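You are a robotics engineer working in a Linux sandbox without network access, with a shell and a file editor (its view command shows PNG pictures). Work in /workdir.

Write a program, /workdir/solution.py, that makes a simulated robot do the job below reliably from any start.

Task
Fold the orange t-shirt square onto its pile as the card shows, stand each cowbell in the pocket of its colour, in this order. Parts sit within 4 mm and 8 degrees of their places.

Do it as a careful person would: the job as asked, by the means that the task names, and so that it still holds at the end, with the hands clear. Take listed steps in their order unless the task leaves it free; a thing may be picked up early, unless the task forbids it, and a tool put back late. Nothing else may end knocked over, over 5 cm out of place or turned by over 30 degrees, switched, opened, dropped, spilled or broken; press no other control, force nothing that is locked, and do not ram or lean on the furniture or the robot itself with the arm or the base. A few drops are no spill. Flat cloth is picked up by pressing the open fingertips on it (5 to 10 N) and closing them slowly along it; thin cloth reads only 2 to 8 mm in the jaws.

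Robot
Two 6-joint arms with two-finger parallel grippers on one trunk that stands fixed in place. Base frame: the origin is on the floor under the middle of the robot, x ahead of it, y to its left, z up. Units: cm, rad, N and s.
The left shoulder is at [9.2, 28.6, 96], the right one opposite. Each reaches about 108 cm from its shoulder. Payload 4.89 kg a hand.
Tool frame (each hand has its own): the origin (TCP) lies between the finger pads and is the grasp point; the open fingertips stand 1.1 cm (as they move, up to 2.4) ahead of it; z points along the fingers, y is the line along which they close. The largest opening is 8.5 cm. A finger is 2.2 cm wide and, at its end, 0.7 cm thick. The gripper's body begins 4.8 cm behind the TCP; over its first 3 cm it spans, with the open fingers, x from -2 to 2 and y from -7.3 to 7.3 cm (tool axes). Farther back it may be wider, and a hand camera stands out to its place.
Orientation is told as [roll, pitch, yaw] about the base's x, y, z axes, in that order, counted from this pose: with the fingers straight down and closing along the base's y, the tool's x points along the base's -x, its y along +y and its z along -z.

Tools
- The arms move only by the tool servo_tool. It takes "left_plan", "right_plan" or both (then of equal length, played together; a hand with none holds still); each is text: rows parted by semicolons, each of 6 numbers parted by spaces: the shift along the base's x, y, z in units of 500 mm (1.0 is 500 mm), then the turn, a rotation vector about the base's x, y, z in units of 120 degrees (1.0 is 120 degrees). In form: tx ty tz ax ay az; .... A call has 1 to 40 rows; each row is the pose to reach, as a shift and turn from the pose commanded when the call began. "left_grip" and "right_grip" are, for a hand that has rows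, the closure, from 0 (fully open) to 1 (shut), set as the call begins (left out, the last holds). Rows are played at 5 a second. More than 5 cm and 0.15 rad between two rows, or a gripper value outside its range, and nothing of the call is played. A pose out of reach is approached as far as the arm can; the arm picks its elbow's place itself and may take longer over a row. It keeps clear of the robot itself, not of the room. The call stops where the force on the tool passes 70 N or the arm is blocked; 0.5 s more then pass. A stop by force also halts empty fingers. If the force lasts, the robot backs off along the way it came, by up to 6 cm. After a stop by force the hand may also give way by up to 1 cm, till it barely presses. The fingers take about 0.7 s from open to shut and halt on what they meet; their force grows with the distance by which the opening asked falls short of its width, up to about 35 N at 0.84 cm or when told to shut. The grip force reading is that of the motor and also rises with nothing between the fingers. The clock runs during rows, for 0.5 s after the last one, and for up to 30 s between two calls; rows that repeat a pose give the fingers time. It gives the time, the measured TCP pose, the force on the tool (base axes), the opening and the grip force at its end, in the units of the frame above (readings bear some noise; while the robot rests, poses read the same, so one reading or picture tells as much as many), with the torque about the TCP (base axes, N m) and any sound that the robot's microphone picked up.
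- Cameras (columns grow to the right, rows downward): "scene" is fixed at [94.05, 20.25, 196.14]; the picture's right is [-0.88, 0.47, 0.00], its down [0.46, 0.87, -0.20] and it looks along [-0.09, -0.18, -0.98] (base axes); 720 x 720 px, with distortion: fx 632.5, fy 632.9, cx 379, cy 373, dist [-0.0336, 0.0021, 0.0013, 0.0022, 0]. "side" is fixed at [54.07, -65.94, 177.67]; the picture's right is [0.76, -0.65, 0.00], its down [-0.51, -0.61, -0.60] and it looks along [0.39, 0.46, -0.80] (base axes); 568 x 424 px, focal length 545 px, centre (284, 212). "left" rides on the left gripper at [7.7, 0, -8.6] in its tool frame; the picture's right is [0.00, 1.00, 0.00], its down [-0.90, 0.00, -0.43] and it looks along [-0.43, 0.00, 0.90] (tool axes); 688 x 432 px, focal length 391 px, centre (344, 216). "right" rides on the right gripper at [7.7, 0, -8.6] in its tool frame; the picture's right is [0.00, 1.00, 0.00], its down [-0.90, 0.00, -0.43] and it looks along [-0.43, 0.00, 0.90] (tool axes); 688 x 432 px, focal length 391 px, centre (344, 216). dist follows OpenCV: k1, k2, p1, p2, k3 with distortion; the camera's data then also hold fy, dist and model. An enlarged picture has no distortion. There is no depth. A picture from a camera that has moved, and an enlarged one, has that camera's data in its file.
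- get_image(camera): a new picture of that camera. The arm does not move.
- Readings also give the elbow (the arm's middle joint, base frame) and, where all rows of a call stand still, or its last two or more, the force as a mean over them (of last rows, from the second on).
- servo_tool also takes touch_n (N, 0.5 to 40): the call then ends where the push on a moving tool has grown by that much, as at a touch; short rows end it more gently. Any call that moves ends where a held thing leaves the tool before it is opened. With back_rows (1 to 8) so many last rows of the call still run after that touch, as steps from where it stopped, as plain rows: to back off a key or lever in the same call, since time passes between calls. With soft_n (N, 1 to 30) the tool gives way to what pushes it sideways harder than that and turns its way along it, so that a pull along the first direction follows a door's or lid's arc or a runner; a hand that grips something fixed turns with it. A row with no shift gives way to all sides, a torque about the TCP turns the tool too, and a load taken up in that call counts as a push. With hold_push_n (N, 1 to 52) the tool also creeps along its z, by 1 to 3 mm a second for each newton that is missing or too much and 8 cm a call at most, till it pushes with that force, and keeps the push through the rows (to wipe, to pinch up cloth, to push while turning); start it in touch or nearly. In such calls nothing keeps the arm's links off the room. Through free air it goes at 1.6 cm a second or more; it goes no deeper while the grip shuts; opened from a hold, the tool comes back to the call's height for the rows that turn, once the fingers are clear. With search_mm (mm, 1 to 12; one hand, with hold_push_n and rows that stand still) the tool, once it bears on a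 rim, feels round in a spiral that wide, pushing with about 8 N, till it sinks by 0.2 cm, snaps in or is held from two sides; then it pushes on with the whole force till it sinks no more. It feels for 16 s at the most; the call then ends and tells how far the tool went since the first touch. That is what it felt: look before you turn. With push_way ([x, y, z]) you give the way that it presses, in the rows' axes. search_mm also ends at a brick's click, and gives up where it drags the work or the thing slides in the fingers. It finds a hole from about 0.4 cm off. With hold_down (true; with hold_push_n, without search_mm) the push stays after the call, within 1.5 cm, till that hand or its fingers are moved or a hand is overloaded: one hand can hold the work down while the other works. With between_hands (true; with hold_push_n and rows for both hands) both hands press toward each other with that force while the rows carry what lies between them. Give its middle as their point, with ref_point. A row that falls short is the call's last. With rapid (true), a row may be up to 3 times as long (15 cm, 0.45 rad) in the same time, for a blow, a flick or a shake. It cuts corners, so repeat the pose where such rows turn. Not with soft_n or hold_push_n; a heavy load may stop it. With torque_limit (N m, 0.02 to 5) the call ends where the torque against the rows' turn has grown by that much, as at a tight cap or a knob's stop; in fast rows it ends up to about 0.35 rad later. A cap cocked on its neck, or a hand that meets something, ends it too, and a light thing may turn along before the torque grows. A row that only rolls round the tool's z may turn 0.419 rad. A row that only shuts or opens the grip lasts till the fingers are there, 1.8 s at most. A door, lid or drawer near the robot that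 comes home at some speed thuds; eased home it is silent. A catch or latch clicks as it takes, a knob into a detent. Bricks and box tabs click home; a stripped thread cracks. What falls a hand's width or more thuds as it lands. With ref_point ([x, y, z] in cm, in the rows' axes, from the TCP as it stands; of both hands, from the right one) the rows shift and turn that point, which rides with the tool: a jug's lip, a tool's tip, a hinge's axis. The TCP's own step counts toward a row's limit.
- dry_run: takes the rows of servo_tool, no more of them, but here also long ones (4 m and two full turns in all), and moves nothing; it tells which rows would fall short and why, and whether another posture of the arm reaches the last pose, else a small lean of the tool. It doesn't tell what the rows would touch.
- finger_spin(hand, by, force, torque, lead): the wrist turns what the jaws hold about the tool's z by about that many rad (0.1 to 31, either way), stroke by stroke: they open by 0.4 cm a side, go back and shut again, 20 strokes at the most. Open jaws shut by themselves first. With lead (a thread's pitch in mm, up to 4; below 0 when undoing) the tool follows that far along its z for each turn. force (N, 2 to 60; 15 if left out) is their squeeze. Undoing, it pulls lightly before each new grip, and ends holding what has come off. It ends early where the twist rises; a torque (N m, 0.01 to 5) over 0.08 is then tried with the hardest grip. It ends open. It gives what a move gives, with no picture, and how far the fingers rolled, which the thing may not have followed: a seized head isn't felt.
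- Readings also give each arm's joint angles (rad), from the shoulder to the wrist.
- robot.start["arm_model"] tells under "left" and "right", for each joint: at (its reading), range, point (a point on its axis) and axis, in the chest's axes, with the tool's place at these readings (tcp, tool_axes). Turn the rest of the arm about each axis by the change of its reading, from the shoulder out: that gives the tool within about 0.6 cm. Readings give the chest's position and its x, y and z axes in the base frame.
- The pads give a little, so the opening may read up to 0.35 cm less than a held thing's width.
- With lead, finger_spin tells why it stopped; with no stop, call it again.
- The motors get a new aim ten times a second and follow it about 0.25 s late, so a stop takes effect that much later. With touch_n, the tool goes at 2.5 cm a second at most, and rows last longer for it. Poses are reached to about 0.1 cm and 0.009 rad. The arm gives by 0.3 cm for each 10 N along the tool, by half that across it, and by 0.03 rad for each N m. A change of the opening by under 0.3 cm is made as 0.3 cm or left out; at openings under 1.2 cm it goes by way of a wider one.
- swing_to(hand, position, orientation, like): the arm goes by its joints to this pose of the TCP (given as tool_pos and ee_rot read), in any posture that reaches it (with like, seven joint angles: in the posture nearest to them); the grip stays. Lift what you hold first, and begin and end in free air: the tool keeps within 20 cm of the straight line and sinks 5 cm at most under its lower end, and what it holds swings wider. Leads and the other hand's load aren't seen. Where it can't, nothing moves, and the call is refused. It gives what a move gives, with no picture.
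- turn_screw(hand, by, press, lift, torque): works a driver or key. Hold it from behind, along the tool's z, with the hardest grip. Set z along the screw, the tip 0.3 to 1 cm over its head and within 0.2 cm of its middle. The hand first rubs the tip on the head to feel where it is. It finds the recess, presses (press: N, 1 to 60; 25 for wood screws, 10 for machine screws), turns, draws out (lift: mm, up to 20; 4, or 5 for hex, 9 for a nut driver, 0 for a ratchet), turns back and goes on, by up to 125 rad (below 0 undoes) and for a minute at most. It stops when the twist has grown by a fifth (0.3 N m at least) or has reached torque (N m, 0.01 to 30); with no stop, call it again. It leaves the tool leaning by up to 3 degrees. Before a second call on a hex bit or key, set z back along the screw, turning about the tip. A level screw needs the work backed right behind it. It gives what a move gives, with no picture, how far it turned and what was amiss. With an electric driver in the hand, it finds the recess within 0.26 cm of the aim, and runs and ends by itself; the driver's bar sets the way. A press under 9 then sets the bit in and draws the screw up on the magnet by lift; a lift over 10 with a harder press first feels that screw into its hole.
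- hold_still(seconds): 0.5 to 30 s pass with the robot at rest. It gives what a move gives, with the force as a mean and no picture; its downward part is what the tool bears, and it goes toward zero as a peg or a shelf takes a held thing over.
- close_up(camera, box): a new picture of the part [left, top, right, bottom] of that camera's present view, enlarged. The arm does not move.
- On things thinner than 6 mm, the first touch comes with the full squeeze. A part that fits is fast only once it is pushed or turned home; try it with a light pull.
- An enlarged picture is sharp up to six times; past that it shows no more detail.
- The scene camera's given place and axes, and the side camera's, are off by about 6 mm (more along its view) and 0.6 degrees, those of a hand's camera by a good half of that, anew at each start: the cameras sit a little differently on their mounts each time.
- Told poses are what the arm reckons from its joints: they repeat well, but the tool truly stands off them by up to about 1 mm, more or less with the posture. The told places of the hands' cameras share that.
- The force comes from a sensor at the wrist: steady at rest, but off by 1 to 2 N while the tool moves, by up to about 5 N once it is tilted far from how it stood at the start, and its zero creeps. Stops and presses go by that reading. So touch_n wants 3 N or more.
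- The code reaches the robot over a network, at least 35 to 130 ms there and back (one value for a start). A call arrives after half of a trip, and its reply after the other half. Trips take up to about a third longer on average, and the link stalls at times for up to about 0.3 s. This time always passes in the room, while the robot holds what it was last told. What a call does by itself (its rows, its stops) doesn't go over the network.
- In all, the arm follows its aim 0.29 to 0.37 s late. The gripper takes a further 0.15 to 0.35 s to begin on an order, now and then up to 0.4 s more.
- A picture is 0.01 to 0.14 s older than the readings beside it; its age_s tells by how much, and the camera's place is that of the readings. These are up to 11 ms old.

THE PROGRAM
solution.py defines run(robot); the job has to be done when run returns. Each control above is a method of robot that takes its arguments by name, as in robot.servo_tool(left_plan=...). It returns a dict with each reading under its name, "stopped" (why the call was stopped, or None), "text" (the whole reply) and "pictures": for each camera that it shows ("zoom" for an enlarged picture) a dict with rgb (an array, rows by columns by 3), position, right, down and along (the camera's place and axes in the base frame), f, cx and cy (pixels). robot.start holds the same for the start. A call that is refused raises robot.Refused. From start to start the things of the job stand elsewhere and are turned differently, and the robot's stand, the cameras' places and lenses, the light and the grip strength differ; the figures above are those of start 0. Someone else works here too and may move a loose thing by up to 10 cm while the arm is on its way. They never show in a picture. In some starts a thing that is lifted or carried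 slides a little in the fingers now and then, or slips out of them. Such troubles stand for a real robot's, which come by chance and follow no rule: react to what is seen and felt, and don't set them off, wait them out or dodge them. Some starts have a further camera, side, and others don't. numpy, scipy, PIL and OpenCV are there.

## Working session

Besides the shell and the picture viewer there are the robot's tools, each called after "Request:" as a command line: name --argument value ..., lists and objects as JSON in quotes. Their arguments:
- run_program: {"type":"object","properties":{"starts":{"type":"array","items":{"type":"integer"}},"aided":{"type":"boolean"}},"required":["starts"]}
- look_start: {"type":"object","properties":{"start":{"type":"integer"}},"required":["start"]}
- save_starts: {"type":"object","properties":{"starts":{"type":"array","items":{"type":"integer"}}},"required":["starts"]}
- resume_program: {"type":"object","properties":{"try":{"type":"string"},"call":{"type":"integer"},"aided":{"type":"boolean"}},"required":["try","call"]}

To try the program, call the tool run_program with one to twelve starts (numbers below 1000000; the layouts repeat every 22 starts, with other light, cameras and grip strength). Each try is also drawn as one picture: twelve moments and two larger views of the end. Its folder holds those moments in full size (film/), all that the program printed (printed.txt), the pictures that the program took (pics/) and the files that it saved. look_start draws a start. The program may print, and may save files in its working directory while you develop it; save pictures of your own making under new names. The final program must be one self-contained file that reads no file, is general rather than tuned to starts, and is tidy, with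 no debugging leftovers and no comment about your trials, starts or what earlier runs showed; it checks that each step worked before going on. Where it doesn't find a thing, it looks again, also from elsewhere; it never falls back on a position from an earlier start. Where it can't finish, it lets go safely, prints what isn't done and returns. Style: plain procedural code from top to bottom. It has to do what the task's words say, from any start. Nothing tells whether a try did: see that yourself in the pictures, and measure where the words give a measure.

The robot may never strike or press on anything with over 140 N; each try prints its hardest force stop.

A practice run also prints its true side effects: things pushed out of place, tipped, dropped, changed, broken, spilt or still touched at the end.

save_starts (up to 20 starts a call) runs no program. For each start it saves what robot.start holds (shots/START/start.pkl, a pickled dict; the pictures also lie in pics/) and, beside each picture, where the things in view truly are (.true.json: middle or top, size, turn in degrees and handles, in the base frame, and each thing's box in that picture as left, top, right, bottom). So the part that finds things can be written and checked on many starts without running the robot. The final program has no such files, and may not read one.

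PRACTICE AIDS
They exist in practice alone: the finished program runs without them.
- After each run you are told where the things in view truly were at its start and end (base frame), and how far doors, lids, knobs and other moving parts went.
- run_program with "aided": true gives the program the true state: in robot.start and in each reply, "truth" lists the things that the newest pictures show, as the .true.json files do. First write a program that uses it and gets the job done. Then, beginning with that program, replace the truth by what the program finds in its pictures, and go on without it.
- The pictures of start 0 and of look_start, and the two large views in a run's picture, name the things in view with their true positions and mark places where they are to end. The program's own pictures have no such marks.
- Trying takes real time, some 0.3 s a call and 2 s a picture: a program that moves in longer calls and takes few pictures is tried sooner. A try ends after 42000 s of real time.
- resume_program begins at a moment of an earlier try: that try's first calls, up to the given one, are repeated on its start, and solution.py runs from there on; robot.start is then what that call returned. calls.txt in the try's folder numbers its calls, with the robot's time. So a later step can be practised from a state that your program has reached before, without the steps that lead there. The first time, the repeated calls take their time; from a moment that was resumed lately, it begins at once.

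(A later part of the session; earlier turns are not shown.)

```bash
cd /workdir && cat src/d_things.py src/f_run.py
```

```text
# ---------------------------------------------------------------- room for the hand

def slab(middle, yaw, half, height):
    """Points all over a level rectangle."""
    local = np.stack(np.meshgrid(*[np.linspace(-size, size, int(2 * size) + 2) for size in half]), -1).reshape(-1, 2)
    return np.column_stack([local @ about_z(yaw)[:2, :2].T + middle, np.full(len(local), height)])


def obstacles(without):
    """Points on all things on the table but one."""
    bell = np.vstack([BELL_BODY[::2], (BELL_BODY[:24:2] + BELL_BODY[24:48:2]) / 2, BELL_LOOP])
    parts = [bell @ pose[1].T + pose[0] for colour, pose in state["bells"].items() if colour != without]
    parts.append(slab(*state["pile"], PILE_HEIGHT + 2.5))
    if without != "board":
        parts += [slab(*state["board"], BOARD_HALF, height) for height in (1.2, POCKET_RIM)]
    if "heap" in state:
        middle = state["heap"].mean(0)
        parts += [np.insert(middle + (state["heap"][::2] - middle) * size, 2, height, 1)
                  for size, height in ((1.3, 0.8), (1.0, 3.0), (0.8, 6.0))]
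    return np.vstack(parts)


def hand_boxes(width):
    """Middles and half sizes of boxes round the pads, the links, the body, the wrist and the camera."""
    ahead = tips_ahead(width)
    return (np.array([(0, 0, ahead - 1.9), (0, 0, ahead - 5.5), (0, 0, -6.4), (0, 0, -18), (7.0, 0, -9.5)]),
            np.array([(1.1, width / 2 + 0.75, 1.9), (1.4, width / 2 + 2.5, 1.7), (2.0, 5.6 + width / 5, 1.6),
                      (4.2, 4.4, 10), (2.8, 3.0, 2.2)]))


def over_table(pose, width):
    middles, halves = hand_boxes(width)
    return (pose[0][2] + middles @ pose[1][2] - halves @ np.abs(pose[1][2])).min()


def has_room(hand, pose, width, points, spare=1.0):
    """Whether the hand reaches a pose and touches neither the table nor any of the points there."""
    if lean_of(pose[1]) > 58 or over_table(pose, width) < 0.15 or not reaches(hand, pose, spare):
        return False
    middles, halves = hand_boxes(width)
    local = (points[np.linalg.norm(points - pose[0], axis=1) < 22] - pose[0]) @ pose[1]
    return np.linalg.norm(np.maximum(np.abs(local[:, None] - middles) - halves, 0), axis=-1).min(initial=9) > 0.4


def awkwardness(hand, pose):
    """A cost for a pose: rolled far, near the end of the reach or over on the other arm's side."""
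    spare, roll, _ = posture(hand, pose)
    return max(0, abs(roll) - 60) / 20 + max(0, 6 - spare) / 2 + 3 * (hand != nearer_hand(pose[0][:2]))


# ---------------------------------------------------------------- carrying bells

def bell_grasps(pose):
    """Ways to hold a bell, the best first, as hand, pose and the bell's width between the fingers."""
    if stands(pose):
        yaw = bearing(pose[1][:, 0])
        kinds = [(yaw + turn, lean, along, (2.5, 3.6)[turn % 180 > 0], 4 * (turn % 180 > 0) + abs(lean) / 6 + 3 * (along > 3))
                 for turn in (0, 90, 180, 270) for lean in (0, 14, -14, 26, -26, 36) for along in (2.7, 3.6)]
    else:
        mouth = bearing(-pose[1][:, 2])
        kinds = [(mouth + turn, lean, 2.4, (3.6, 2.5)[rest_of(pose) - 1], cost) for turn, lean, cost in (
            (0, 38, 0), (180, -52, 0), (0, 0, 5), (180, 0, 5), (0, 20, 8), (180, 25, 8), (180, 37, 10))]
    found = []
    for yaw, lean, along, width, cost in kinds:
        turn, point = grip_turn(yaw, lean), pose[0] + along * pose[1][:, 2]
        grasp = tips_at(point, point[2], turn, width - 0.4)
        lowest = POCKET_RIM + 0.5 if floor_of(pose) > 1 else 0.3
        grasp = backed(grasp, -1.0 + max(0.0, lowest - over_table(backed(grasp, -1.0), 2.5)) / -turn[2, 2])
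        found += [(cost + awkwardness(hand, grasp), hand, grasp, width) for hand in HANDS if reaches(hand, grasp)]
    return [way[1:] for way in sorted(found, key=lambda way: way[0])]


def plan_carry(colour, goals):
    """The hand, its grasp, the bell's width and the first of the goals that it can be taken to, or None."""
    pose, points = state["bells"][colour], obstacles(colour)
    for hand, grasp, width in bell_grasps(pose):
        if has_room(hand, grasp, width + 1.6, points) and reaches(hand, backed(grasp, 8)):
            for goal in goals:
                there = carried(grasp, pose, goal)
                if has_room(hand, there, width + 1.1, points) and reaches(hand, shifted(there, UP * 8)):
                    return hand, grasp, width, goal
    return None


def pick_bell(colour, goals):
    """Looks at a bell from just above and takes it. Returns the plan for it, or None if it isn't in the hand."""
    hand, grasp, width, _ = plan_carry(colour, goals)
    travel({hand: backed(grasp, 8)}, {hand: OPEN})
    shot, old = take(hand), state["bells"][colour]
    score, pose = fit_bell(shot, bell_place(old), 3.0, floor_of(old), rest_of(old))
    if score < 0.36:
        return None
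    state["bells"][colour] = pose
    plan = plan_carry(colour, goals) if rest_of(pose) == rest_of(old) else None
    if plan is None:
        return None
    hand, grasp, width, goal = plan
    if angle_between(grasp, state["aim"][hand]) > 17 or hand != shot["camera"]:
        travel({hand: backed(grasp, 8)})
    move(hand, [backed(grasp, 6)], widths={hand: width + 1.6}, hold=2)
    if move(hand, [grasp], step=0.5, hold=1, touch_n=6):
        set_fingers({hand: 0.0}, 4)
        if width - 1.4 < opening(hand) < width + 0.2:
            state["aim"][hand] = measured(hand)
            return hand, measured(hand), width, goal
    let_go_of_bell(hand, width)
    return None


def let_go_of_bell(hand, width):
    set_fingers({hand: width + 1.1}, 3)
    move(hand, [backed(state["aim"][hand], 5), raised(backed(state["aim"][hand], 5))], step=3)


def low_route(colour, start, end):
    """Places from start to end and the heights that clear the things beside them: of a few routes over the table, the lowest."""
    points = obstacles(colour)
    offsets = [np.zeros(2)] + [7 * heading(state["board"][1] + turn) for turn in range(0, 360, 90)]
    routes = []
    for out, back in itertools.product(offsets, offsets):
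        places = pieces(np.insert([start, start + out, end + back, end], 2, 0, 1), length=1.8)[:, 1, :2]
        gaps = np.linalg.norm(places[:, None] - points[:, :2], axis=-1)
        heights = np.pad(1.7 + np.max(points[:, 2] * (gaps < 11) - 5.2 * (gaps > 3.5), 1).clip(0), 1, "edge")
        heights = np.max([heights[:-2], heights[1:-1], heights[2:]], 0)
        routes.append((np.sum(heights ** 2 + 60 * ~on_table(places, 2.5)), places, heights))
    return min(routes, key=lambda route: route[0])[1:]


def carry_way(hand, colour, grasp, goal):
    """The hand's poses that lift a bell, turn it early and take it to just above its goal; it has never far to fall."""
    pose = state["bells"][colour]
    places, heights = low_route(colour, bell_place(pose), bell_place(goal))
    first, last = unrolled(hand, grasp), unrolled(hand, carried(grasp, pose, goal))
    shares = np.minimum(1, np.arange(len(places) + 1) / max(1, len(places) - 4))
    way = []
    for place, height, share in zip([bell_place(pose), *places], [heights[0], *heights], shares):
        holder = rolled(first + (last - first) * share)
        bell = carried(pose, grasp, holder)
        lowest = bell[0][2] + (np.vstack([BELL_BODY, BELL_LOOP]) @ bell[1][2]).min()
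        way.append(shifted(holder, np.append(place - bell_place(bell), height - lowest)))
    return way


def lower_bell(hand, pose):
    """Lowers the held bell till it touches. Returns how far above the pose that is, or None if nothing is there."""
    if move(hand, [shifted(pose, UP * 1.2)] * 2, step=0.5, touch_n=6):
        if move(hand, [shifted(pose, -UP * 0.7)], step=0.2, touch_n=4):
            return None
    return measured(hand)[0][2] - pose[0][2]


def held_bell(shot, hand, expected):
    """The pose of the bell in the hand, which may have slid or swung between the pads, or None if it isn't seen there."""
    position, turn = measured(hand)
    shifts = (grid(1.2, 0.05)[:, [0, 2, 1]] * (1, 1, 1.15) + (0, 0, 0.6)) @ turn.T
    best = (0.3, None)
    for swing in range(-30, 31, 2):
        swung = Rotation.from_rotvec(turn[:, 1] * np.radians(swing)).as_matrix()
        pose = carried(expected, (position, turn), (position, swung @ turn))
        scores = edge_match(shot, bell_outline(shot, pose), shifts) - 0.15 * np.abs(shifts @ turn[:, 0]) - 0.002 * abs(swing)
        if scores.max() > best[0]:
            best = scores.max(), shifted(pose, shifts[scores.argmax()])
    return best[1]


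def carry_bell(colour, goals, into_pocket=False):
    """Takes a bell to the first of the goals that it can get to. Tells whether it was set down there."""
    state["seated"].discard(colour)
    state["astray"].add(colour)
    plan = pick_bell(colour, goals)
    if plan is None:
        return False
    hand, grasp, width, goal = plan
    pose, grip = state["bells"][colour], opening(hand)
    way = carry_way(hand, colour, grasp, goal)
    done = move(hand, way, step=2.5, hold=1) and opening(hand) > grip - 0.3
    if done and into_pocket:
        done = seat_held_bell(hand, colour, carried(pose, grasp, measured(hand)), goal)
    elif done:
        done = lower_bell(hand, carried(grasp, pose, goal)) is not None
    if done:
        state["astray"].remove(colour)
    else:
        passed = np.argmin([np.linalg.norm(station[0] - state["aim"][hand][0]) for station in way])
        if opening(hand) > 0.2 and move(hand, [shifted(station, UP * 2) for station in [state["aim"][hand], *way[passed::-1]]], step=2.5):
            lower_bell(hand, grasp)
    let_go_of_bell(hand, width)
    return done


def seat_held_bell(hand, colour, expected, goal):
    """Measures the held bell and the board in one picture, then feels the bell into its pocket."""
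    shot, grip = take(hand), opening(hand)
    board, held = fit_board(shot, state["board"], 0.8), held_bell(shot, hand, expected)
    if board is None or held is None:
        return False
    note_board(shot, board)
    yaw = state["board"][1] + 180 * (goal[1][:2, 0] @ heading(state["board"][1]) < 0)
    goal = pocket_pose(colour)[0], about_z(yaw)
    state["aim"][hand] = measured(hand)
    there = carried(measured(hand), held, goal)
    for offset in sorted(grid(0.5, 0.25), key=np.linalg.norm)[:13]:
        gap = lower_bell(hand, shifted(there, goal[1] @ offset))
        if gap is None or gap > 1.0 or opening(hand) < grip - 0.3:
            return False
        if gap < 0.25:
            return True
        move(hand, [shifted(state["aim"][hand], UP * 0.7)])
    return False


def gap_to(areas, places):
    return np.min([to_rectangle(places, *area) for area in areas], axis=0)


def free_spots(colour, keep_off, near):
    """Places to set a bell down outside some areas: those near a place and with room round them first."""
    places = grid(34, 1.5)[:, :2] + (34, -34)
    points = obstacles(colour)
    room = np.min(np.linalg.norm(places[:, None] - points[points[:, 2] < 2, :2], axis=-1), 1)
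    reach = np.min([np.linalg.norm(places - state["shoulder"][hand][:2], axis=1) for hand in HANDS], 0)
    good = on_table(places, 3.0) & (room > 3.2) & (gap_to([(*state["board"], BOARD_HALF), *keep_off], places) > 3.2)
    cost = np.linalg.norm(places - near, axis=1) + 3 * np.maximum(0, 7 - room) + 2 * np.maximum(0, np.abs(reach - 70) - 16)
    return places[good][np.argsort(cost[good])][:40]


def set_aside(colour, keep_off, near=None):
    """Stands a bell on a free spot, or turns a lying one so that it can be stood up next. Tells whether there is a way to."""
    pose, points = state["bells"][colour], obstacles(colour)
    spots = free_spots(colour, keep_off, bell_place(pose) if near is None else near)
    yaw = bearing(pose[1][:, 2 * (rest_of(pose) == 2)])
    turns = (0, 30, -30, 60, -60, 90, -90, 120, -120, 150, -150, 180)
    goals = [bell_pose(spot, yaw + turn) for spot in spots for turn in turns]
    if not stands(pose) and not plan_carry(colour, goals):
        inward = bearing(state["shoulder"][nearer_hand(bell_place(pose))][:2] - bell_place(pose))
        goals = [bell_pose(spot, inward + turn, 0.0, rest_of(pose)) for spot in spots[::2] for turn in turns[:5]]
        goals = [goal for goal in goals if any(
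            grasp[1][:, 2] @ goal[1][:, 2] < -0.5 and reaches(hand, backed(grasp, 8), 3) and has_room(hand, grasp, OPEN, points)
            for hand, grasp, _ in bell_grasps(goal))]
    if not plan_carry(colour, goals):
        return False
    carry_bell(colour, goals)
    return True


def free_bell(colour, keep_off, near=None):
    """Sets a bell aside, or else a neighbour that hems it in, or else drags it into the open. Tells whether any of that can be done."""
    pose = state["bells"][colour]
    gaps = {other: np.linalg.norm(bell_place(there) - bell_place(pose)) for other, there in state["bells"].items() if other != colour}
    around = bell_place(pose), 0.0, np.full(2, 7.0)
    return (set_aside(colour, keep_off, near)
            or any(set_aside(other, [*keep_off, around]) for other in sorted(gaps, key=gaps.get) if gaps[other] < 8)
            or not stands(pose) and floor_of(pose) < 1 and drag_bell(colour))


def drag_bell(colour):
    """Presses shut fingertips on a lying bell and draws it away from what hems it in. Tells whether there is room for that."""
    pose, points = state["bells"][colour], obstacles(colour)
    place = bell_place(pose) - 0.7 * pose[1][:2, 2]
    spots = [spot for spot in free_spots(colour, [], place) if np.linalg.norm(spot - place) > 3.5]
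    presses = [(hand, within_reach(hand, tips_at(place, pose[0][2] + 2.2, grip_turn(yaw)))) for hand in HANDS for yaw in range(0, 360, 30)]
    presses = [(hand, press) for hand, press in presses if has_room(hand, press, 0.0, points, 0.5)]
    if not spots or not presses:
        return False
    spot = max(spots, key=lambda spot: min(3.0, to_segment(points[:, :2], place + 1.5 * unit(spot - place), spot).min()))
    hand, press = min(presses, key=lambda way: awkwardness(*way) + lean_of(way[1][1]) / 5)
    travel({hand: shifted(press, UP * 5)}, {hand: 0.0}, hold=3)
    if not move(hand, [press, shifted(press, -UP * 2)], step=0.5, touch_n=4):
        here = state["aim"][hand]
        move(hand, [here] * 3 + [shifted(here, np.append(spot - place, 0))], step=1, hold_push_n=4, push_way=[0, 0, -1])
    move(hand, [raised(state["aim"][hand])], step=2)
    return True


# ---------------------------------------------------------------- sliding the board

def board_way(start, end):
    return [(start[0] + (end[0] - start[0]) * share, start[1] + (end[1] - start[1]) * share) for share in np.linspace(0, 1, 9)]


def swept(start, end, offset):
    """The areas that the board, and a hand that holds it this far from its middle, pass over."""
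    way = board_way(start, end)
    return ([(*board, BOARD_HALF) for board in way]
            + [(middle + offset * heading(yaw + 90), yaw, np.array([6.6, 1.5])) for middle, yaw in way])


def plan_slide(goal):
    """The hand, the offset of its grasp and its poses for sliding the board to a goal: past the fewest bells."""
    bells = np.array([bell_place(pose) for pose in state["bells"].values()])
    plans = []
    for offset in (0, 2.7, -2.7, 5.4, -5.4, 8.1, -8.1, 10.8, -10.8):
        hits = np.sum(gap_to(swept(state["board"], goal, offset), bells) < 2.4)
        for hand, side, lean in ((hand, side, lean) for hand in HANDS for side in (90, -90) for lean in (0, 18, 32)):
            poses = [tips_at(middle + offset * heading(yaw + 90), 0.5 + 0.018 * lean, grip_turn(yaw + side, lean), 6.6)
                     for middle, yaw in board_way(state["board"], goal)]
            if all(reaches(hand, pose) and over_table(pose, OPEN - 0.5) > 0.15 for pose in poses[::4]):
                cost = 10 * hits + abs(offset) / 3 + lean / 6 + max(awkwardness(hand, pose) for pose in poses[::4])
                plans.append((cost, hand, offset, poses))
    return min(plans, key=lambda plan: plan[0])[1:] if plans else None


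def slide_board(goal):
    """Looks at the board from just above, takes it across its width and slides it along the table."""
    hand, _, poses = plan_slide(goal)
    travel({hand: backed(poses[0], 14)}, {hand: OPEN})
    shot = take(hand)
    board = fit_board(shot, state["board"], 1.0)
    if board is None:
        return
    note_board(shot, board)
    state.setdefault("board's home", state["board"])
    hand, _, poses = plan_slide(goal)
    travel({hand: backed(poses[0], 7)}, {hand: OPEN - 0.5})
    if move(hand, poses[:1], step=0.5, touch_n=6):
        set_fingers({hand: 6.0}, 3)
        if opening(hand) > 6.15:
            move(hand, poses, step=1.5, hold=1)
    set_fingers({hand: OPEN - 0.5}, 3)
    move(hand, [backed(state["aim"][hand], 7)])


def board_refuge(area):
    """The place outside an area to which the board is slid with the least ado."""
    middle, yaw = state["board"]
    shifts = grid(40, 1.0)[:, :2]
    shifts = shifts[on_table(middle + shifts, 4.0)]
    bells = np.array([bell_place(pose) for pose in state["bells"].values()])
    staying = bells[to_rectangle(bells, *area) > 3.0]
    reach = np.min([np.linalg.norm(middle + shifts - state["shoulder"][hand][:2], axis=1) for hand in HANDS], 0)
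    choices = []
    for turn in range(-90, 91, 10):
        rim = pieces(box(middle, yaw + turn, BOARD_HALF, 0), True, 2.0)[:, 0, :2] + shifts[:, None]
        overhang = np.maximum(rim[..., 1].max(1), -3 * rim[..., 0].min(1)).clip(0)
        hits = np.zeros((len(shifts), len(staying)), bool)
        for share in np.linspace(0, 1, 6):
            hits |= to_rectangle(staying - share * shifts[:, None], middle, yaw + share * turn, BOARD_HALF) < 2.4
        cost = np.linalg.norm(shifts, axis=1) + abs(turn) / 4 + 8 * hits.sum(1) + 1.5 * overhang + 2 * (reach - 88).clip(0)
        cost[(to_rectangle(rim, *area).min(1) < 0.7) | (overhang > 2.0)] = np.inf
        choices += [(cost[index], middle + shifts[index], yaw + turn) for index in np.argsort(cost)[:40:13] if np.isfinite(cost[index])]
    for _, *goal in sorted(choices, key=lambda choice: choice[0]):
        if plan_slide(goal) is not None:
            return goal
    raise Trouble("there is no room on the table to fold the shirt")


def arrange(goal_of_board, keep_off):
    """Slides the board to where the function goal_of_board says, and takes the bells out of its way and the areas."""
    for _ in range(16):
        goal, areas = goal_of_board(), []
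        if goal is not None:
            plan = plan_slide(goal)
            if plan is None:
                raise Trouble("the board is out of reach")
            areas = swept(state["board"], goal, plan[1])
        blocking = [colour for colour, pose in state["bells"].items()
                    if areas and gap_to(areas, bell_place(pose)) < 2.4 or keep_off and gap_to(keep_off, bell_place(pose)) < 2.6]
        if blocking:
            if not any(free_bell(colour, areas + keep_off) for colour in blocking):
                raise Trouble("a cowbell is in the way and cannot be moved")
        elif goal is not None:
            slide_board(goal)
        else:
            return
        survey()
    raise Trouble("the board and the cowbells don't get to their places")


def clear_area(area):
    def refuge():
        inside = to_rectangle(slab(*state["board"], BOARD_HALF, 0)[:, :2], *area).min() < -0.3
        return board_refuge(area) if inside else None

    arrange(refuge, [area])


def put_board_back():
    def home():
        middle, yaw = state.get("board's home", state["board"])
        astray = np.linalg.norm(middle - state["board"][0]) > 1.5 or abs(yaw - state["board"][1]) > 6
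        return (middle, yaw) if astray else None

    survey()
    arrange(home, [])


# ---------------------------------------------------------------- the bells into their pockets

def check_pockets():
    """Looks at the board from close by. Tells whether all bells stand in their pockets, and notes those that don't."""
    middle, yaw = state["board"]
    outward = bearing(middle - state["shoulder"][nearer_hand(middle)][:2])
    shot = look(middle, 34, 12, outward + wrap(yaw - outward, 180))
    board = fit_board(shot, state["board"], 1.0)
    if board is None:
        return False
    note_board(shot, board)
    for colour in COLOURS:
        goal = pocket_pose(colour)
        score, pose = fit_bell(shot, bell_place(goal), 1.0, POCKET_FLOOR)
        off, turned = np.linalg.norm(pose[0] - goal[0]), abs(wrap(bearing(pose[1][:, 0]) - board[1], 180))
        if score < 0.35 or not stands(pose) or off > 0.4 or turned > 9 or bell_colour(shot, pose) != colour:
            state["seated"].remove(colour)
            state["astray"].add(colour)
    return len(state["seated"]) == len(COLOURS)


def pocket_goals(colour):
    pocket = pocket_pose(colour)
    return [pocket, (pocket[0], about_z(180) @ pocket[1])]


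def seat_bells():
    """Stands fallen bells up first, then seats those that can be, then moves those that can't be seated from where they are."""
    for _ in range(30):
        waiting = [colour for colour in COLOURS if colour not in state["seated"] and colour in state["bells"]]
        waiting.sort(key=lambda colour: colour not in state["astray"])
        upright = [colour for colour in waiting if stands(state["bells"][colour])]
        if not any(free_bell(colour, [], state["board"][0]) for colour in waiting if colour not in upright):
            colour = next((colour for colour in upright if plan_carry(colour, pocket_goals(colour))), None)
            if colour is None:
                any(free_bell(colour, [], state["board"][0]) for colour in upright)
            elif carry_bell(colour, pocket_goals(colour), into_pocket=True):
                state["seated"].add(colour)
        if len(state["seated"]) == len(COLOURS) and check_pockets():
            return
        survey()
    raise Trouble("a cowbell cannot be found, taken or seated")


# ---------------------------------------------------------------- the job

def folding_frame(line, mirror):
    return np.array([0.0, line, 0.0]), np.diag([1.0, mirror, 1.0])


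def choose_workplace():
    """The folding frame in which the arms reach all parts of the shirt best, and the crease's distance from the edge."""
    mirror = -1 if bearing(state["axes"][0]) < -20 else 1

    def strain(line):
        frame = folding_frame(line, mirror)
        hem, neck = ((state["shoulder"][hand] - frame[0]) @ frame[1][:, :2] for hand in hands_in(frame))

        def beyond(shoulder, x, y, gain=0):
            """How far a place lies out of reach for a hand that gains so much by leaning along x."""
            return max(0.0, np.hypot(max(0, abs(x - shoulder[0]) - gain), y - shoulder[1]) - 91)

        collar = min(beyond(hem, 18, -21, 3) + beyond(neck, 4, 18, 12) + beyond(hem, 18, 18, 3),
                     1 + beyond(hem, 4, -21, 12) + beyond(neck, 18, 18, 7) + beyond(neck, 18, -21, 3))
        return beyond(neck, 27, 17, 9) + beyond(hem, 27, 21) / 2 + beyond(neck, 35, -9) / 3 + collar + abs(hem[1] + neck[1]) / 40

    def cost(line):
        """Besides the folding: the left arm's stretch to the fetched pile, and the room left for the board."""
        berth = box(np.array([15, line - 27 + 8 * mirror]), state["pile"][1], (12, 7), 0)[:2, :2]
        stretch = np.linalg.norm(berth - state["shoulder"]["left"][:2], axis=1).max()
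        return strain(line) + max(0.0, stretch - 105) + max(0.0, line + 54) / 3

    line = min(np.arange(box(*state["pile"], 0)[:, 1].max() + 28, -29, 0.5), key=cost)
    state['strain'] = strain(line)
    return folding_frame(line, mirror), np.interp(strain(line), (3.0, 4.0, 14.0, 24.0), (2.6, 1.8, 1.8, -1.5))


def fold_shirt():
    frame, front = choose_workplace()
    clear_area((table_point(frame, 14, 0)[:2] - (0, 14.5), 0.0, np.array([24, 40])))
    spread_shirt(folding_frame(frame[0][1], 1))
    lay_face_down(frame, front)
    fold_far_side(frame)
    fold_in_half(frame)
    put_on_pile(frame)


def begin(robot):
    state.clear()
    state.update(robot=robot, reply=robot.start, tint={}, mount={}, bells={}, seated=set(), astray=set())


def run(robot):
    begin(robot)
    steps = [("finding the things", first_survey), ("folding the shirt onto its pile", fold_shirt),
             ("putting the board back", put_board_back), ("standing the cowbells in their pockets", seat_bells)]
    try:
        while steps:
            steps[0][1]()
            del steps[0]
    except (Trouble, robot.Refused) as trouble:
        print("Stopped, because %s. Not done: %s." % (trouble, "; ".join(name for name, _ in steps)))
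    try:
        shut = [hand for hand in HANDS if opening(hand) < 2.5]
        if shut:
            let_go(shut)
        travel({})
    except (Trouble, robot.Refused) as trouble:
        print("The arms are not back at rest, because %s." % trouble)
```

```bash
cd /workdir && cat src/b_see.py; cat src/x_full.py src/x_log.py src/z_dev.py
```

```text
# ---------------------------------------------------------------- pictures

def in_table_frame(picture, camera):
    """A picture's data in the table's frame. A hand's camera is placed by what it saw of its fingers."""
    shot = dict(picture, camera=camera, position=state["axes"].T @ (picture["position"] - state["origin"]))
    for name in ("right", "down", "along"):
        shot[name] = state["axes"].T @ picture[name]
    if camera in state["mount"]:
        position, turn = measured(camera)
        shot["position"] = position + turn @ state["mount"][camera]
    return shot


def take(camera):
    """A new picture from a hand. Its first ones also calibrate that camera."""
    picture = state["robot"].get_image(camera=camera)["pictures"][camera]
    if camera not in state["mount"] and opening(camera) > OPEN - 0.2:
        note_mount(camera, picture)
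    if camera not in state["tint"]:
        note_tint(in_table_frame(picture, camera), (30, -60), (28, 58))
    return in_table_frame(picture, camera)


def pixels(shot, points):
    """Where points fall in a picture, as column and row."""
    ray = points - shot["position"]
    depth = np.maximum(ray @ shot["along"], 1e-3)
    x, y = np.clip(ray @ shot["right"] / depth, -3, 3), np.clip(ray @ shot["down"] / depth, -3, 3)
    if shot.get("dist") is not None:
        k1, k2, p1, p2, k3 = shot["dist"]
        r2 = x * x + y * y
        gain = 1 + k1 * r2 + k2 * r2 ** 2 + k3 * r2 ** 3
        x, y = x * gain + 2 * p1 * x * y + p2 * (r2 + 2 * x * x), y * gain + p1 * (r2 + 2 * y * y) + 2 * p2 * x * y
    return np.stack([shot["f"] * x + shot["cx"] - 0.5, shot.get("fy", shot["f"]) * y + shot["cy"] - 0.5], -1)


def plan_view(shot, middle, half, height=0.0, scale=6):
    """A picture redrawn as a map of the plane at this height; x runs down the rows, y along the columns."""
    half = np.broadcast_to(half, 2)
    axes = [middle[i] - half[i] + np.arange(int(2 * half[i] * scale) + 1) / scale for i in (0, 1)]
    places = np.stack(np.meshgrid(*axes, indexing="ij"), -1)
    where = pixels(shot, np.dstack([places, np.full(places.shape[:2], height)])).astype(np.float32)
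    clear = np.ones(shot["rgb"].shape[:2], np.uint8)
    if shot["camera"] in HANDS:
        for side in (-1, 1):
            fingers = np.array([(0.28, 0.25), (0.32, 0.13), (0.44, 0.13), (0.72, 0.38), (1.0, 0.44), (1.0, 0.6), (0.42, 0.6)])
            cv2.fillPoly(clear, [(fingers * (side, 1) * shot["f"] + (shot["cx"], shot["cy"])).astype(np.int32)], 0)
    rgb = cv2.remap(cv2.GaussianBlur(shot["rgb"], (0, 0), 0.8), where, None, cv2.INTER_LINEAR)
    logs = np.log(rgb.astype(np.float32) + 3)
    eye = shot["position"]
    return {"rgb": rgb, "places": places, "scale": scale, "light": logs.mean(-1),
            "behind": eye[:2] + (places - eye[:2]) * eye[2] / (eye[2] - height),
            "seen": cv2.remap(clear, where, None, cv2.INTER_NEAREST) > 0,
            "chroma": logs[..., ::2] - logs[..., 1:2] - state["tint"].get(shot["camera"], 0.0)}


def note_tint(shot, middle, half):
    """Takes the table top, the bluest large thing in view, as a camera's colour reference."""
    state["tint"].pop(shot["camera"], None)
    view = plan_view(shot, middle, half, scale=2)
    chroma = view["chroma"][view["seen"] & (view["light"] > np.log(45))]
    if len(chroma) < 100:
        raise Trouble("the table is not in view")
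    blueness = 2 * chroma[:, 1] - chroma[:, 0]
    low, high = np.percentile(blueness, [85, 96])
    tint = np.median(chroma[(blueness >= low) & (blueness <= high)], 0)
    state["tint"][shot["camera"]] = np.median(chroma[np.linalg.norm(chroma - tint, axis=1) < 0.15], 0)


def opened(mask, size):
    disc = cv2.getStructuringElement(cv2.MORPH_ELLIPSE, (int(size) | 1, int(size) | 1))
    return cv2.morphologyEx(mask.astype(np.uint8), cv2.MORPH_OPEN, disc) > 0


def grown(mask, size):
    disc = cv2.getStructuringElement(cv2.MORPH_ELLIPSE, (int(size) | 1, int(size) | 1))
    return cv2.dilate(mask.astype(np.uint8), disc) > 0


def blobs(mask, least):
    """The connected parts of a mask with at least so many pixels, largest first."""
    _, labels, stats, _ = cv2.connectedComponentsWithStats(mask.astype(np.uint8))
    return [labels == i + 1 for i in np.argsort(-stats[1:, 4]) if stats[i + 1, 4] >= least]


def edge_field(shot):
    """For each pixel the edge's strength (0 to 1) and its direction, as a vector at twice the angle."""
    if "edges" not in shot:
        logs = np.log(cv2.GaussianBlur(shot["rgb"].astype(np.float32), (0, 0), 1.1) + 12)
        light = logs.mean(-1, keepdims=True)
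        channels = light + 2.0 * (logs - light)
        dx, dy = (cv2.Sobel(channels, -1, *order) / 8 for order in ((1, 0), (0, 1)))
        field = np.dstack([(dy * dy - dx * dx).mean(-1), (-2 * dx * dy).mean(-1)])
        strength = np.linalg.norm(field, axis=-1, keepdims=True) ** 0.5 + 1e-6
        shot["edges"] = field / strength / (strength + 0.05)
    return shot["edges"]


def edge_match(shot, outline, shifts):
    """How well an outline, under each of the shifts, lies on the picture's edges."""
    ends = pixels(shot, outline)
    run = (ends[:, 1] - ends[:, 0]) @ (1, 1j)
    way = run ** 2 / (np.abs(run) ** 2 + 1e-9)
    weight = np.abs(run) * np.all((ends[:, 0] > 0) & (ends[:, 0] < shot["rgb"].shape[1::-1]), 1)
    weight /= max(weight.sum(), 0.4 * np.abs(run).sum())
    found = cv2.remap(edge_field(shot), pixels(shot, outline.mean(1) + shifts[:, None]).astype(np.float32), None, cv2.INTER_LINEAR)
    return found[..., 0] @ (way.real * weight) + found[..., 1] @ (way.imag * weight)


def grid(span, step, dimensions=2):
    marks = np.arange(-round(span / step), round(span / step) + 1) * step
    return np.stack(np.meshgrid(*[marks] * dimensions, *[[0.0]] * (3 - dimensions)), -1).reshape(-1, 3)


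def best_fit(shot, outline_at, place, yaws, span, step):
    """The score, place and yaw at which an outline fits best, searched first widely and then finely."""
    best = (-1.0, place, 0.0)
    for _ in range(3):
        shifts = grid(span, step)
        for yaw in yaws:
            scores = edge_match(shot, outline_at(place, yaw), shifts)
            if scores.max() > best[0]:
                best = scores.max(), place + shifts[np.argmax(scores), :2], yaw
        score, place, yaw = best
        span, step, yaws = step, step / 2.5, yaw + (yaws[1] - yaws[0]) * np.array([-0.8, -0.4, 0, 0.4, 0.8])
        best = (-1.0, place, yaw)
    return score, place, yaw


def note_mount(hand, picture):
    """Finds where a hand's camera really sits, from the edges of the open fingers in its picture."""
    turn = state["axes"] @ measured(hand)[1]
    shot = dict(picture, position=CAMERA_MOUNT, **{name: turn.T @ picture[name] for name in ("right", "down", "along")})
    lines = ([(1.1, 4.44, 1.0), (1.1, 4.44, -2.65)], [(1.1, 4.96, 1.0), (1.1, 4.96, -2.65), (1.1, 4.44, -2.65)],
             [(1.1, 4.96, 1.1), (1.1, 4.26, 1.1)], [(-1.0, 4.26, 0.6), (-1.0, 4.26, -1.85)],
             [(0.8, 4.26, 1.02), (-0.7, 4.26, 1.02)])
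    outline = np.vstack([pieces(np.multiply(line, (1, side, 1))) for line in lines for side in (-1, 1)])
    shift = np.zeros(3)
    for span, step in ((1.2, 0.1), (0.14, 0.02)):
        shifts = shift + grid(span, step, 3)
        scores = edge_match(shot, outline, shifts)
        shift = shifts[np.argmax(scores)]
    if scores.max() > 0.5:
        state["mount"][hand] = CAMERA_MOUNT - shift


def look_pose(hand, place, distance, slant=15.0, yaw=None):
    """A pose whose camera sees the place from this distance, in the picture's free upper half."""
    if yaw is None:
        yaw = bearing(place - state["shoulder"][hand][:2])
    for slant in np.arange(slant, 60, 3):
        turn = grip_turn(yaw, slant - 17)
        eye = np.array([*(place - distance * np.sin(np.radians(slant)) * heading(yaw)),
                        distance * np.cos(np.radians(slant))])
        pose = eye - turn @ CAMERA_MOUNT, turn
        if posture(hand, pose)[0] > 1.5:
            break
    return pose


def look(place, distance, slant=15.0, yaw=None, hand=None):
    """A picture of a place, by default from the nearer hand; the other hand gets out of the way."""
    place = np.asarray(place, float)
    hand = hand or nearer_hand(place)
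    travel({hand: look_pose(hand, place, distance, slant, yaw)}, {hand: OPEN})
    return take(hand)


# ---------------------------------------------------------------- the table

def top_and_rim(view):
    """The table's blue top, and whatever is as warm in colour as its wooden rim."""
    top = view["seen"] & (np.linalg.norm(view["chroma"], axis=-1) < 0.2) & (view["light"] > np.log(30))
    return opened(top, 1.5 * view["scale"]), view["seen"] & (view["chroma"][..., 0] > 0.3)


def table_edge(view, axis):
    """Where the table's front edge (axis 0) or left end (axis 1) lies, and how many cm of it show."""
    top, rim = top_and_rim(view)
    inward, gap = (1, -1)[axis], round(0.6 * view["scale"])
    counts = (np.roll(top, -inward * gap, axis) & np.roll(rim, inward * gap, axis)).sum(1 - axis)
    counts[:gap + 1] = counts[-gap - 1:] = 0
    best = np.argmax(counts)
    near = slice(max(best - 2 * gap, 0), best + 2 * gap + 1)
    offsets = view["places"].mean(1 - axis)[near, axis]
    return np.average(offsets, weights=counts[near] + 1e-6) - inward * TABLE_RIM, counts[best] / view["scale"]


def set_frame(corner, angle):
    state["origin"], state["axes"] = np.array([*corner, TABLE_TOP]), about_z(angle)
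    state["shoulder"] = {hand: state["axes"].T @ ((6.0, 42.0 * SIDE[hand], 96.0) - state["origin"]) for hand in HANDS}
    state["aim"] = {hand: measured(hand) for hand in HANDS}


def shift_frame(shift):
    set_frame((state["origin"] + state["axes"] @ (*shift, 0))[:2], bearing(state["axes"][:, 0]))


def find_table(picture):
    """Sets the frame roughly, from the scene camera's picture. Tells whether the table's corner was found."""
    set_frame((0.0, 0.0), 0.0)
    shot = in_table_frame(picture, "scene")
    note_tint(shot, (85, -15), (55, 75))
    view = plan_view(shot, (90, -15), (75, 115), scale=3)
    top, rim = top_and_rim(view)
    edges = view["places"][grown(top, 3) & ~top & grown(rim, 5)]

    def sharpness(angle):
        return sum(np.sum(np.histogram(edges @ heading(angle + turn), np.arange(-220, 220, 0.7))[0] ** 2.0)
                   for turn in (0, 90))

    angle = max(np.arange(0, 90, 0.25), key=sharpness)
    spread = view["places"][blobs(top, 1)[0]]
    set_frame((0.0, 0.0), min(angle, angle - 90, key=lambda depth: np.std(spread @ heading(depth))))
    view = plan_view(in_table_frame(picture, "scene"), (45, -10), (75, 110), scale=4)
    (front, front_length), (end, end_length) = table_edge(view, 0), table_edge(view, 1)
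    shift_frame((front, end))
    return front_length > 30 and end_length > 11


VAR = {1650: {'pat': 6}, 1652: {'pat': 12}, 1657: {'pat': 6}, 1660: {'pat': 12}, 1662: {'over': 2.5}, 1651: {'flap': 0.4}, 1658: {'collar': -1.0}}
def peek(place, yaw, hand=None, distance=36, slant=58):
    DEV['tag'] = 'peek'
    try: look(place, distance, slant, yaw, hand)
    except Trouble: log('peek failed')
    DEV['tag'] = None
def after(name, fn):
    f = globals()[name]
    def wrapped(*a): r = f(*a); fn(r, *a); return r
    globals()[name] = wrapped
def snap(*cams):
    DEV['tag'] = 'snap'
    for c in cams:
        if c in state['robot'].start['pictures']: take(c)
    DEV['tag'] = None
def in_(name): return name in [f.name for f in traceback.extract_stack()]
def pat(r):
    if not TUNE.get('pat'): return
    middle, yaw, half = state['pile']
    for k, across in enumerate((-2.4, 2.4)):
        place = middle + about_z(yaw)[:2, :2] @ (2.4 - half[0], across); turn = grip_turn(yaw)
        if k == 0: travel({'right': tips_at(place, 11, turn, OPEN)}, {'right': OPEN})
        else: move('right', [tips_at(place, 10, turn, OPEN)])
        move('right', [tips_at(place, 4.0, turn, OPEN)], step=0.5, touch_n=TUNE['pat'])
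        move('right', [tips_at(place, 10, turn, OPEN)], step=2)
after('overhang', pat)
after('draw_cloth', lambda r, *a: in_('lift_onto_pile') and snap('scene', 'side'))
after('put_on_pile', lambda r, frame: peek(state['pile'][0], None, 'right', 34, 50))
move_core = move; DEV['carries'] = 0
def move(hand, poses, **k):
    if sys._getframe(1).f_code.co_name == 'carry_bell' and k.get('hold') == 1 and in_('seat_bells') and not in_('set_aside') and TUNE.get('drops', 1):
        DEV['carries'] += 1
        if DEV['carries'] in (2, 5):
            rng = np.random.default_rng(which() + DEV['carries']); kind = (which() // 2 + DEV['carries']) % 4
            cut = poses[:max(1, len(poses) - (0, 1, 4, 4)[kind])]; last = cut[-1]
            tip = tips_of(last); lean = (0, 25, 40, 40)[kind]; toward = bearing(last[1][:, kind % 2]) + 180 * rng.integers(2)
            end = tips_at(tip[:2] + rng.normal(0, 0.5, 2), tip[2] + (0.5, 1.5, 1.5, 1.5)[kind], leaning(lean, toward) @ last[1])
            if kind and not has_room(hand, end, 4.0, obstacles(min(state['bells'], key=lambda c: np.linalg.norm(bell_place(state['bells'][c]) - poses[0][0][:2]))), 0.0): end = shifted(end, UP * 3)
            move_core(hand, cut + [shifted(last, UP * 2), end], **k); set_fingers({hand: 4.0}, 4); set_fingers({hand: 0.0}, 4); log('DROPTEST', kind, tips_of(end))
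            return False
    return move_core(hand, poses, **k)
run_core = run
def run(robot):
    TUNE.update(VAR.get(which(), {}))
    try: run_core(Proxy(robot))
    except Exception: log(traceback.format_exc())
    log('END', pile_truth(), shirt_truth())

def wrap_log(name, show):
    f = globals()[name]
    def wrapped(*a, **k):
        r = f(*a, **k)
        try: show(r, *a, **k)
        except Exception as e: log('showfail', name, repr(e))
        return r
    globals()[name] = wrapped
def tb(c):
    try: return true(c + ' cowbell')
    except KeyError: return np.full(3, np.nan), 0, 0
wrap_log('survey', lambda r, *a: log('SURVEY board', state['board'][0], state['board'][1], *['%s%s%s' % (c[:3], np.round(bell_place(p), 1).tolist(), '' if stands(p) else ' LYING%d' % rest_of(p)) for c, p in state['bells'].items()], 'seated', len(state['seated'])))
wrap_log('choose_workplace', lambda r: log('WORKPLACE', r[0][0][1], np.linalg.det(r[0][1]), r[1], 'pile', *state['pile'], TUNE))
wrap_log('carry_bell', lambda r, c, *a, **k: log('CARRIED', c, r, k))
wrap_log('lower_bell', lambda r, *a: log('LOWER', r))
wrap_log('pick_bell', lambda r, c, g: log('PICK', c, None if r is None else (r[0], round(lean_of(r[1][1])), r[2], np.round(bell_place(r[3]), 1).tolist())))
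def show_held(r, shot, hand, exp):
    if r is None: return log('HELD none')
    c = min(COLOURS, key=lambda c: np.linalg.norm(tb(c)[0] - r[0] - 2.9 * UP)); t = tb(c); R = measured(hand)[1]
    log('HELD', c, 'fit-exp', (r[0] - exp[0]) @ R, 'swing', np.degrees(Rotation.from_matrix(R.T @ r[1] @ exp[1].T @ R).as_rotvec()[1]), 'true-exp', (t[0] - exp[0] - 2.9 * exp[1][:, 2]) @ R, 'tilt', t[2],
        'true-fit', (t[0] - r[0] - 2.9 * r[1][:, 2]) @ R, 'board true-fit', (true('prize board')[0][:2] - state['board'][0]) @ R[:2] if 'prize board' in DEV['truth'] else '')
wrap_log('held_bell', show_held)
wrap_log('check_pockets', lambda r: log('CHECK', r, sorted(state['seated'])))

def shirt_truth():
    t = DEV['truth'].get('orange t-shirt')
    return '' if t is None else str({k: np.round(tf(v) if np.ndim(v) == 1 and len(v) == 3 and k != 'size' else [tf(q) for q in v] if np.ndim(v) == 2 else v, 1).tolist() for k, v in t.items() if k not in ('name', 'box') and not isinstance(v, (str, dict))})
def shirt_size():
    t = DEV['truth'].get('orange t-shirt')
    return '' if t is None else str(t.get('size'))
def pile_truth():
    return ' '.join('%s %s %.0f' % (n, np.round(true(n)[0], 1).tolist(), wrap(true(n)[1] + 90, 180)) for n in ('pile0', 'pile1') if n in DEV['truth'])
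def keep_marks(r, grasps, widths):
    if r and DEV['shots']: DEV['shots'][-1].setdefault('marks', []).extend([(h, np.array(grasps[h][0])[:2], r[h][1], widths[h]) for h in r]); pickle.dump(DEV['shots'], open('shots.pkl', 'wb'))
wrap_log('pinch_poses', keep_marks)
wrap_log('pinch', lambda r, grasps, widths: log('PINCH', callers(), r, *['%s %s lean %.0f w%.2f' % (h[0], np.round(g[0], 1).tolist(), lean_of(state['aim'][h][1]), opening(h)) for h, g in grasps.items()]))
def keep_outline(r, *a, **k):
    DEV['shots'][-1]['outline'] = r; DEV['shots'][-1]['args'] = a[1:]; pickle.dump(DEV['shots'], open('shots.pkl', 'wb'))
wrap_log('shirt_outline', keep_outline)
wrap_log('look_at_shirt', lambda r, *a, **k: log('SHIRT', callers(), 'x', r[:, 0].min(), r[:, 0].max(), 'y', r[:, 1].min(), r[:, 1].max(), 'area', cv2.contourArea(r.astype(np.float32)), 'rect', *rectangle_of(r), 'TRUE', shirt_size()))
wrap_log('find_pile', lambda r, *a: log('PILE', *state['pile'], pile_truth()))
wrap_log('overhang', lambda r: log('OVERHANG', r, pile_truth(), shirt_truth()))
wrap_log('fetch_pile', lambda r, goal: log('FETCHED', goal, *state['pile'], pile_truth()))
wrap_log('push_pile_back', lambda r, goal: log('PUSHED', goal, *state['pile'], pile_truth(), shirt_truth()))
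wrap_log('stack_outline', lambda r: log('STACK', *rectangle_of(r, state['pile'][1]), pile_truth()))
wrap_log('examine_bell', lambda r, c, p: log('EXAMINED', c, bell_place(r), 'rest', rest_of(r), 'floor', floor_of(r), 'true', *tb(c)))
wrap_log('free_bell', lambda r, c, *a: log('FREE', c, r))
wrap_log('see_packet', lambda r, *a: log('PACKET', *state['packet']))
wrap_log('pile_berth', lambda r, *a: log('BERTH', *r))
wrap_log('choose_grips', lambda r, *a: 'lift_onto_pile' in [f.name for f in traceback.extract_stack()] and log('GRIPS', r[0], *['%s %s lean %d cam %d' % (h[0], np.round(p, 1).tolist(), lean_of(t) * -np.sign(t[1, 2]) * SIDE[h], bearing(t[:, 0])) for h, (p, t) in r[1].items()]))
wrap_log('tension', lambda r: log('TENSION', r))
wrap_log('drag_bell', lambda r, c: log('DRAGBELL', c, r))
wrap_log('set_aside', lambda r, c, *a: log('ASIDE', c, r))

# ================================================================ dev only
import os, sys, time, pickle, traceback, builtins
LOG = open('log.txt', 'a')
DEV = {'n': 0, 't0': time.time(), 'shots': [], 'truth': {}, 'img': 0}
def log(*a):
    LOG.write(' '.join(str(np.round(x, 2).tolist()) if isinstance(x, (np.ndarray, float, np.floating)) else str(x) for x in a) + '\n'); LOG.flush()
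def print(*a):
    log('PRINT', *a); builtins.print(*a)
def which(): return int(os.getcwd().split('start')[-1].split('_')[0])
def callers():
    f = sys._getframe(2); out = []
    while f:
        n = f.f_code.co_name
        if n in ('run', 'run_core'): break
        if n not in ('call', 'play', 'move', 'move_through', '<genexpr>', '<dictcomp>', '<listcomp>', '<lambda>', 'take', 'take_core', 'wrapped'): out.append(n)
        f = f.f_back
    return '<'.join(out[:3])
def note_truth(r):
    t = r.get('truth')
    if t:
        if isinstance(t, dict): t = t['things']
        DEV['last_truth'] = t
        for x in t:
            n = x['name']
            if 'folded' in n: n = 'pile%d' % (x['centre'][2] > 76)
            DEV['truth'][n] = x
def tf(p): return (state['axes'].T @ (np.array([p[0], p[1], p[2] if len(p) > 2 else 74.]) - state['origin']))
def true(name):
    t = DEV['truth'][name]; return tf(t['centre']), t.get('yaw', 0) - bearing(state['axes'][:, 0]), t.get('tilt', 0)
class Proxy:
    def __init__(s, r): s.r = r; s.start = r.start; s.Refused = r.Refused; note_truth(r.start)
    def __getattr__(s, name):
        def call(**k):
            try: r = getattr(s.r, name)(**k)
            except s.r.Refused as e:
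                log('REFUSED', callers(), str(e)[:300])
                if 'push_way' not in k: raise
                del k['push_way']; r = getattr(s.r, name)(**k)
            DEV['n'] += 1; note_truth(r)
            if name in ('servo_tool', 'hold_still'):
                keep = state['reply']; state['reply'] = r
                hs = [h for h in HANDS if h + '_plan' in k] or HANDS
                extra = [l[:140] for l in r['text'].splitlines() if any(w in l for w in ('reach', 'clear', 'short', 'sound', 'body', 'heard'))]
                log('%03d' % DEV['n'], callers(), 't=%.1f' % r['time'], 'real=%d' % (time.time() - DEV['t0']), ('STOP ' + str(r['stopped'])[:50]) if r['stopped'] else '', extra or '',
                    *['| %s %s F%s w%.2f g%.0f' % (h[0], np.round(tips_of(measured(h), min(8.5, max(0, opening(h)))), 1).tolist(), np.round(r[h + '_contact_force'], 1).tolist(), opening(h), r[h + '_finger_force']) for h in hs])
                state['reply'] = keep
            return r
        return call
take_core = take
def take(camera, *a, **k):
    shot = take_core(camera, *a, **k) if camera in HANDS else in_table_frame(state['robot'].get_image(camera=camera)['pictures'][camera], camera); DEV['shot'] = shot
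    DEV['shots'].append(dict(n=DEV['n'], by=callers(), tag=DEV.get('tag'), shot={k: v for k, v in shot.items() if k != 'rgb'}, truth=dict(DEV['truth']), origin=state['origin'], axes=state['axes'],
                             tint=dict(state['tint']), mount=dict(state['mount']), reply={k: v for k, v in state['reply'].items() if k not in ('pictures', 'truth', 'text')}))
    pickle.dump(DEV['shots'], open('shots.pkl', 'wb'))
    return shot
def draw(name, view, marks=(), lines=()):
    o = view['rgb'].copy(); p0 = view['places'][0, 0]; sc = view['scale']
    P = lambda q: (int(round((q[1] - p0[1]) * sc)), int(round((q[0] - p0[0]) * sc)))
    for L in lines:
        cv2.polylines(o, [np.array([P(q) for q in L], np.int32)], True, (0, 255, 0), 1)
    for q in marks: cv2.circle(o, P(q), 3, (255, 0, 255), -1)
    o = np.ascontiguousarray(o[::-1, ::-1]); H, W = o.shape[:2]
    for g in range(-150, 100, 5):
        u, v = W - 1 - P((g, g))[0], H - 1 - P((g, g))[1]
        cv2.line(o, (u, H - 7), (u, H), (255, 255, 255), 1); cv2.line(o, (0, v), (7, v), (255, 255, 255), 1)
        if g % 10 == 0: cv2.putText(o, str(g), (u - 10, H - 10), 0, 0.35, (255, 255, 255), 1); cv2.putText(o, str(g), (9, v + 4), 0, 0.35, (255, 255, 255), 1)
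    DEV['img'] += 1; cv2.imwrite('s%02d_%s.jpg' % (DEV['img'], name), o[..., ::-1])
```

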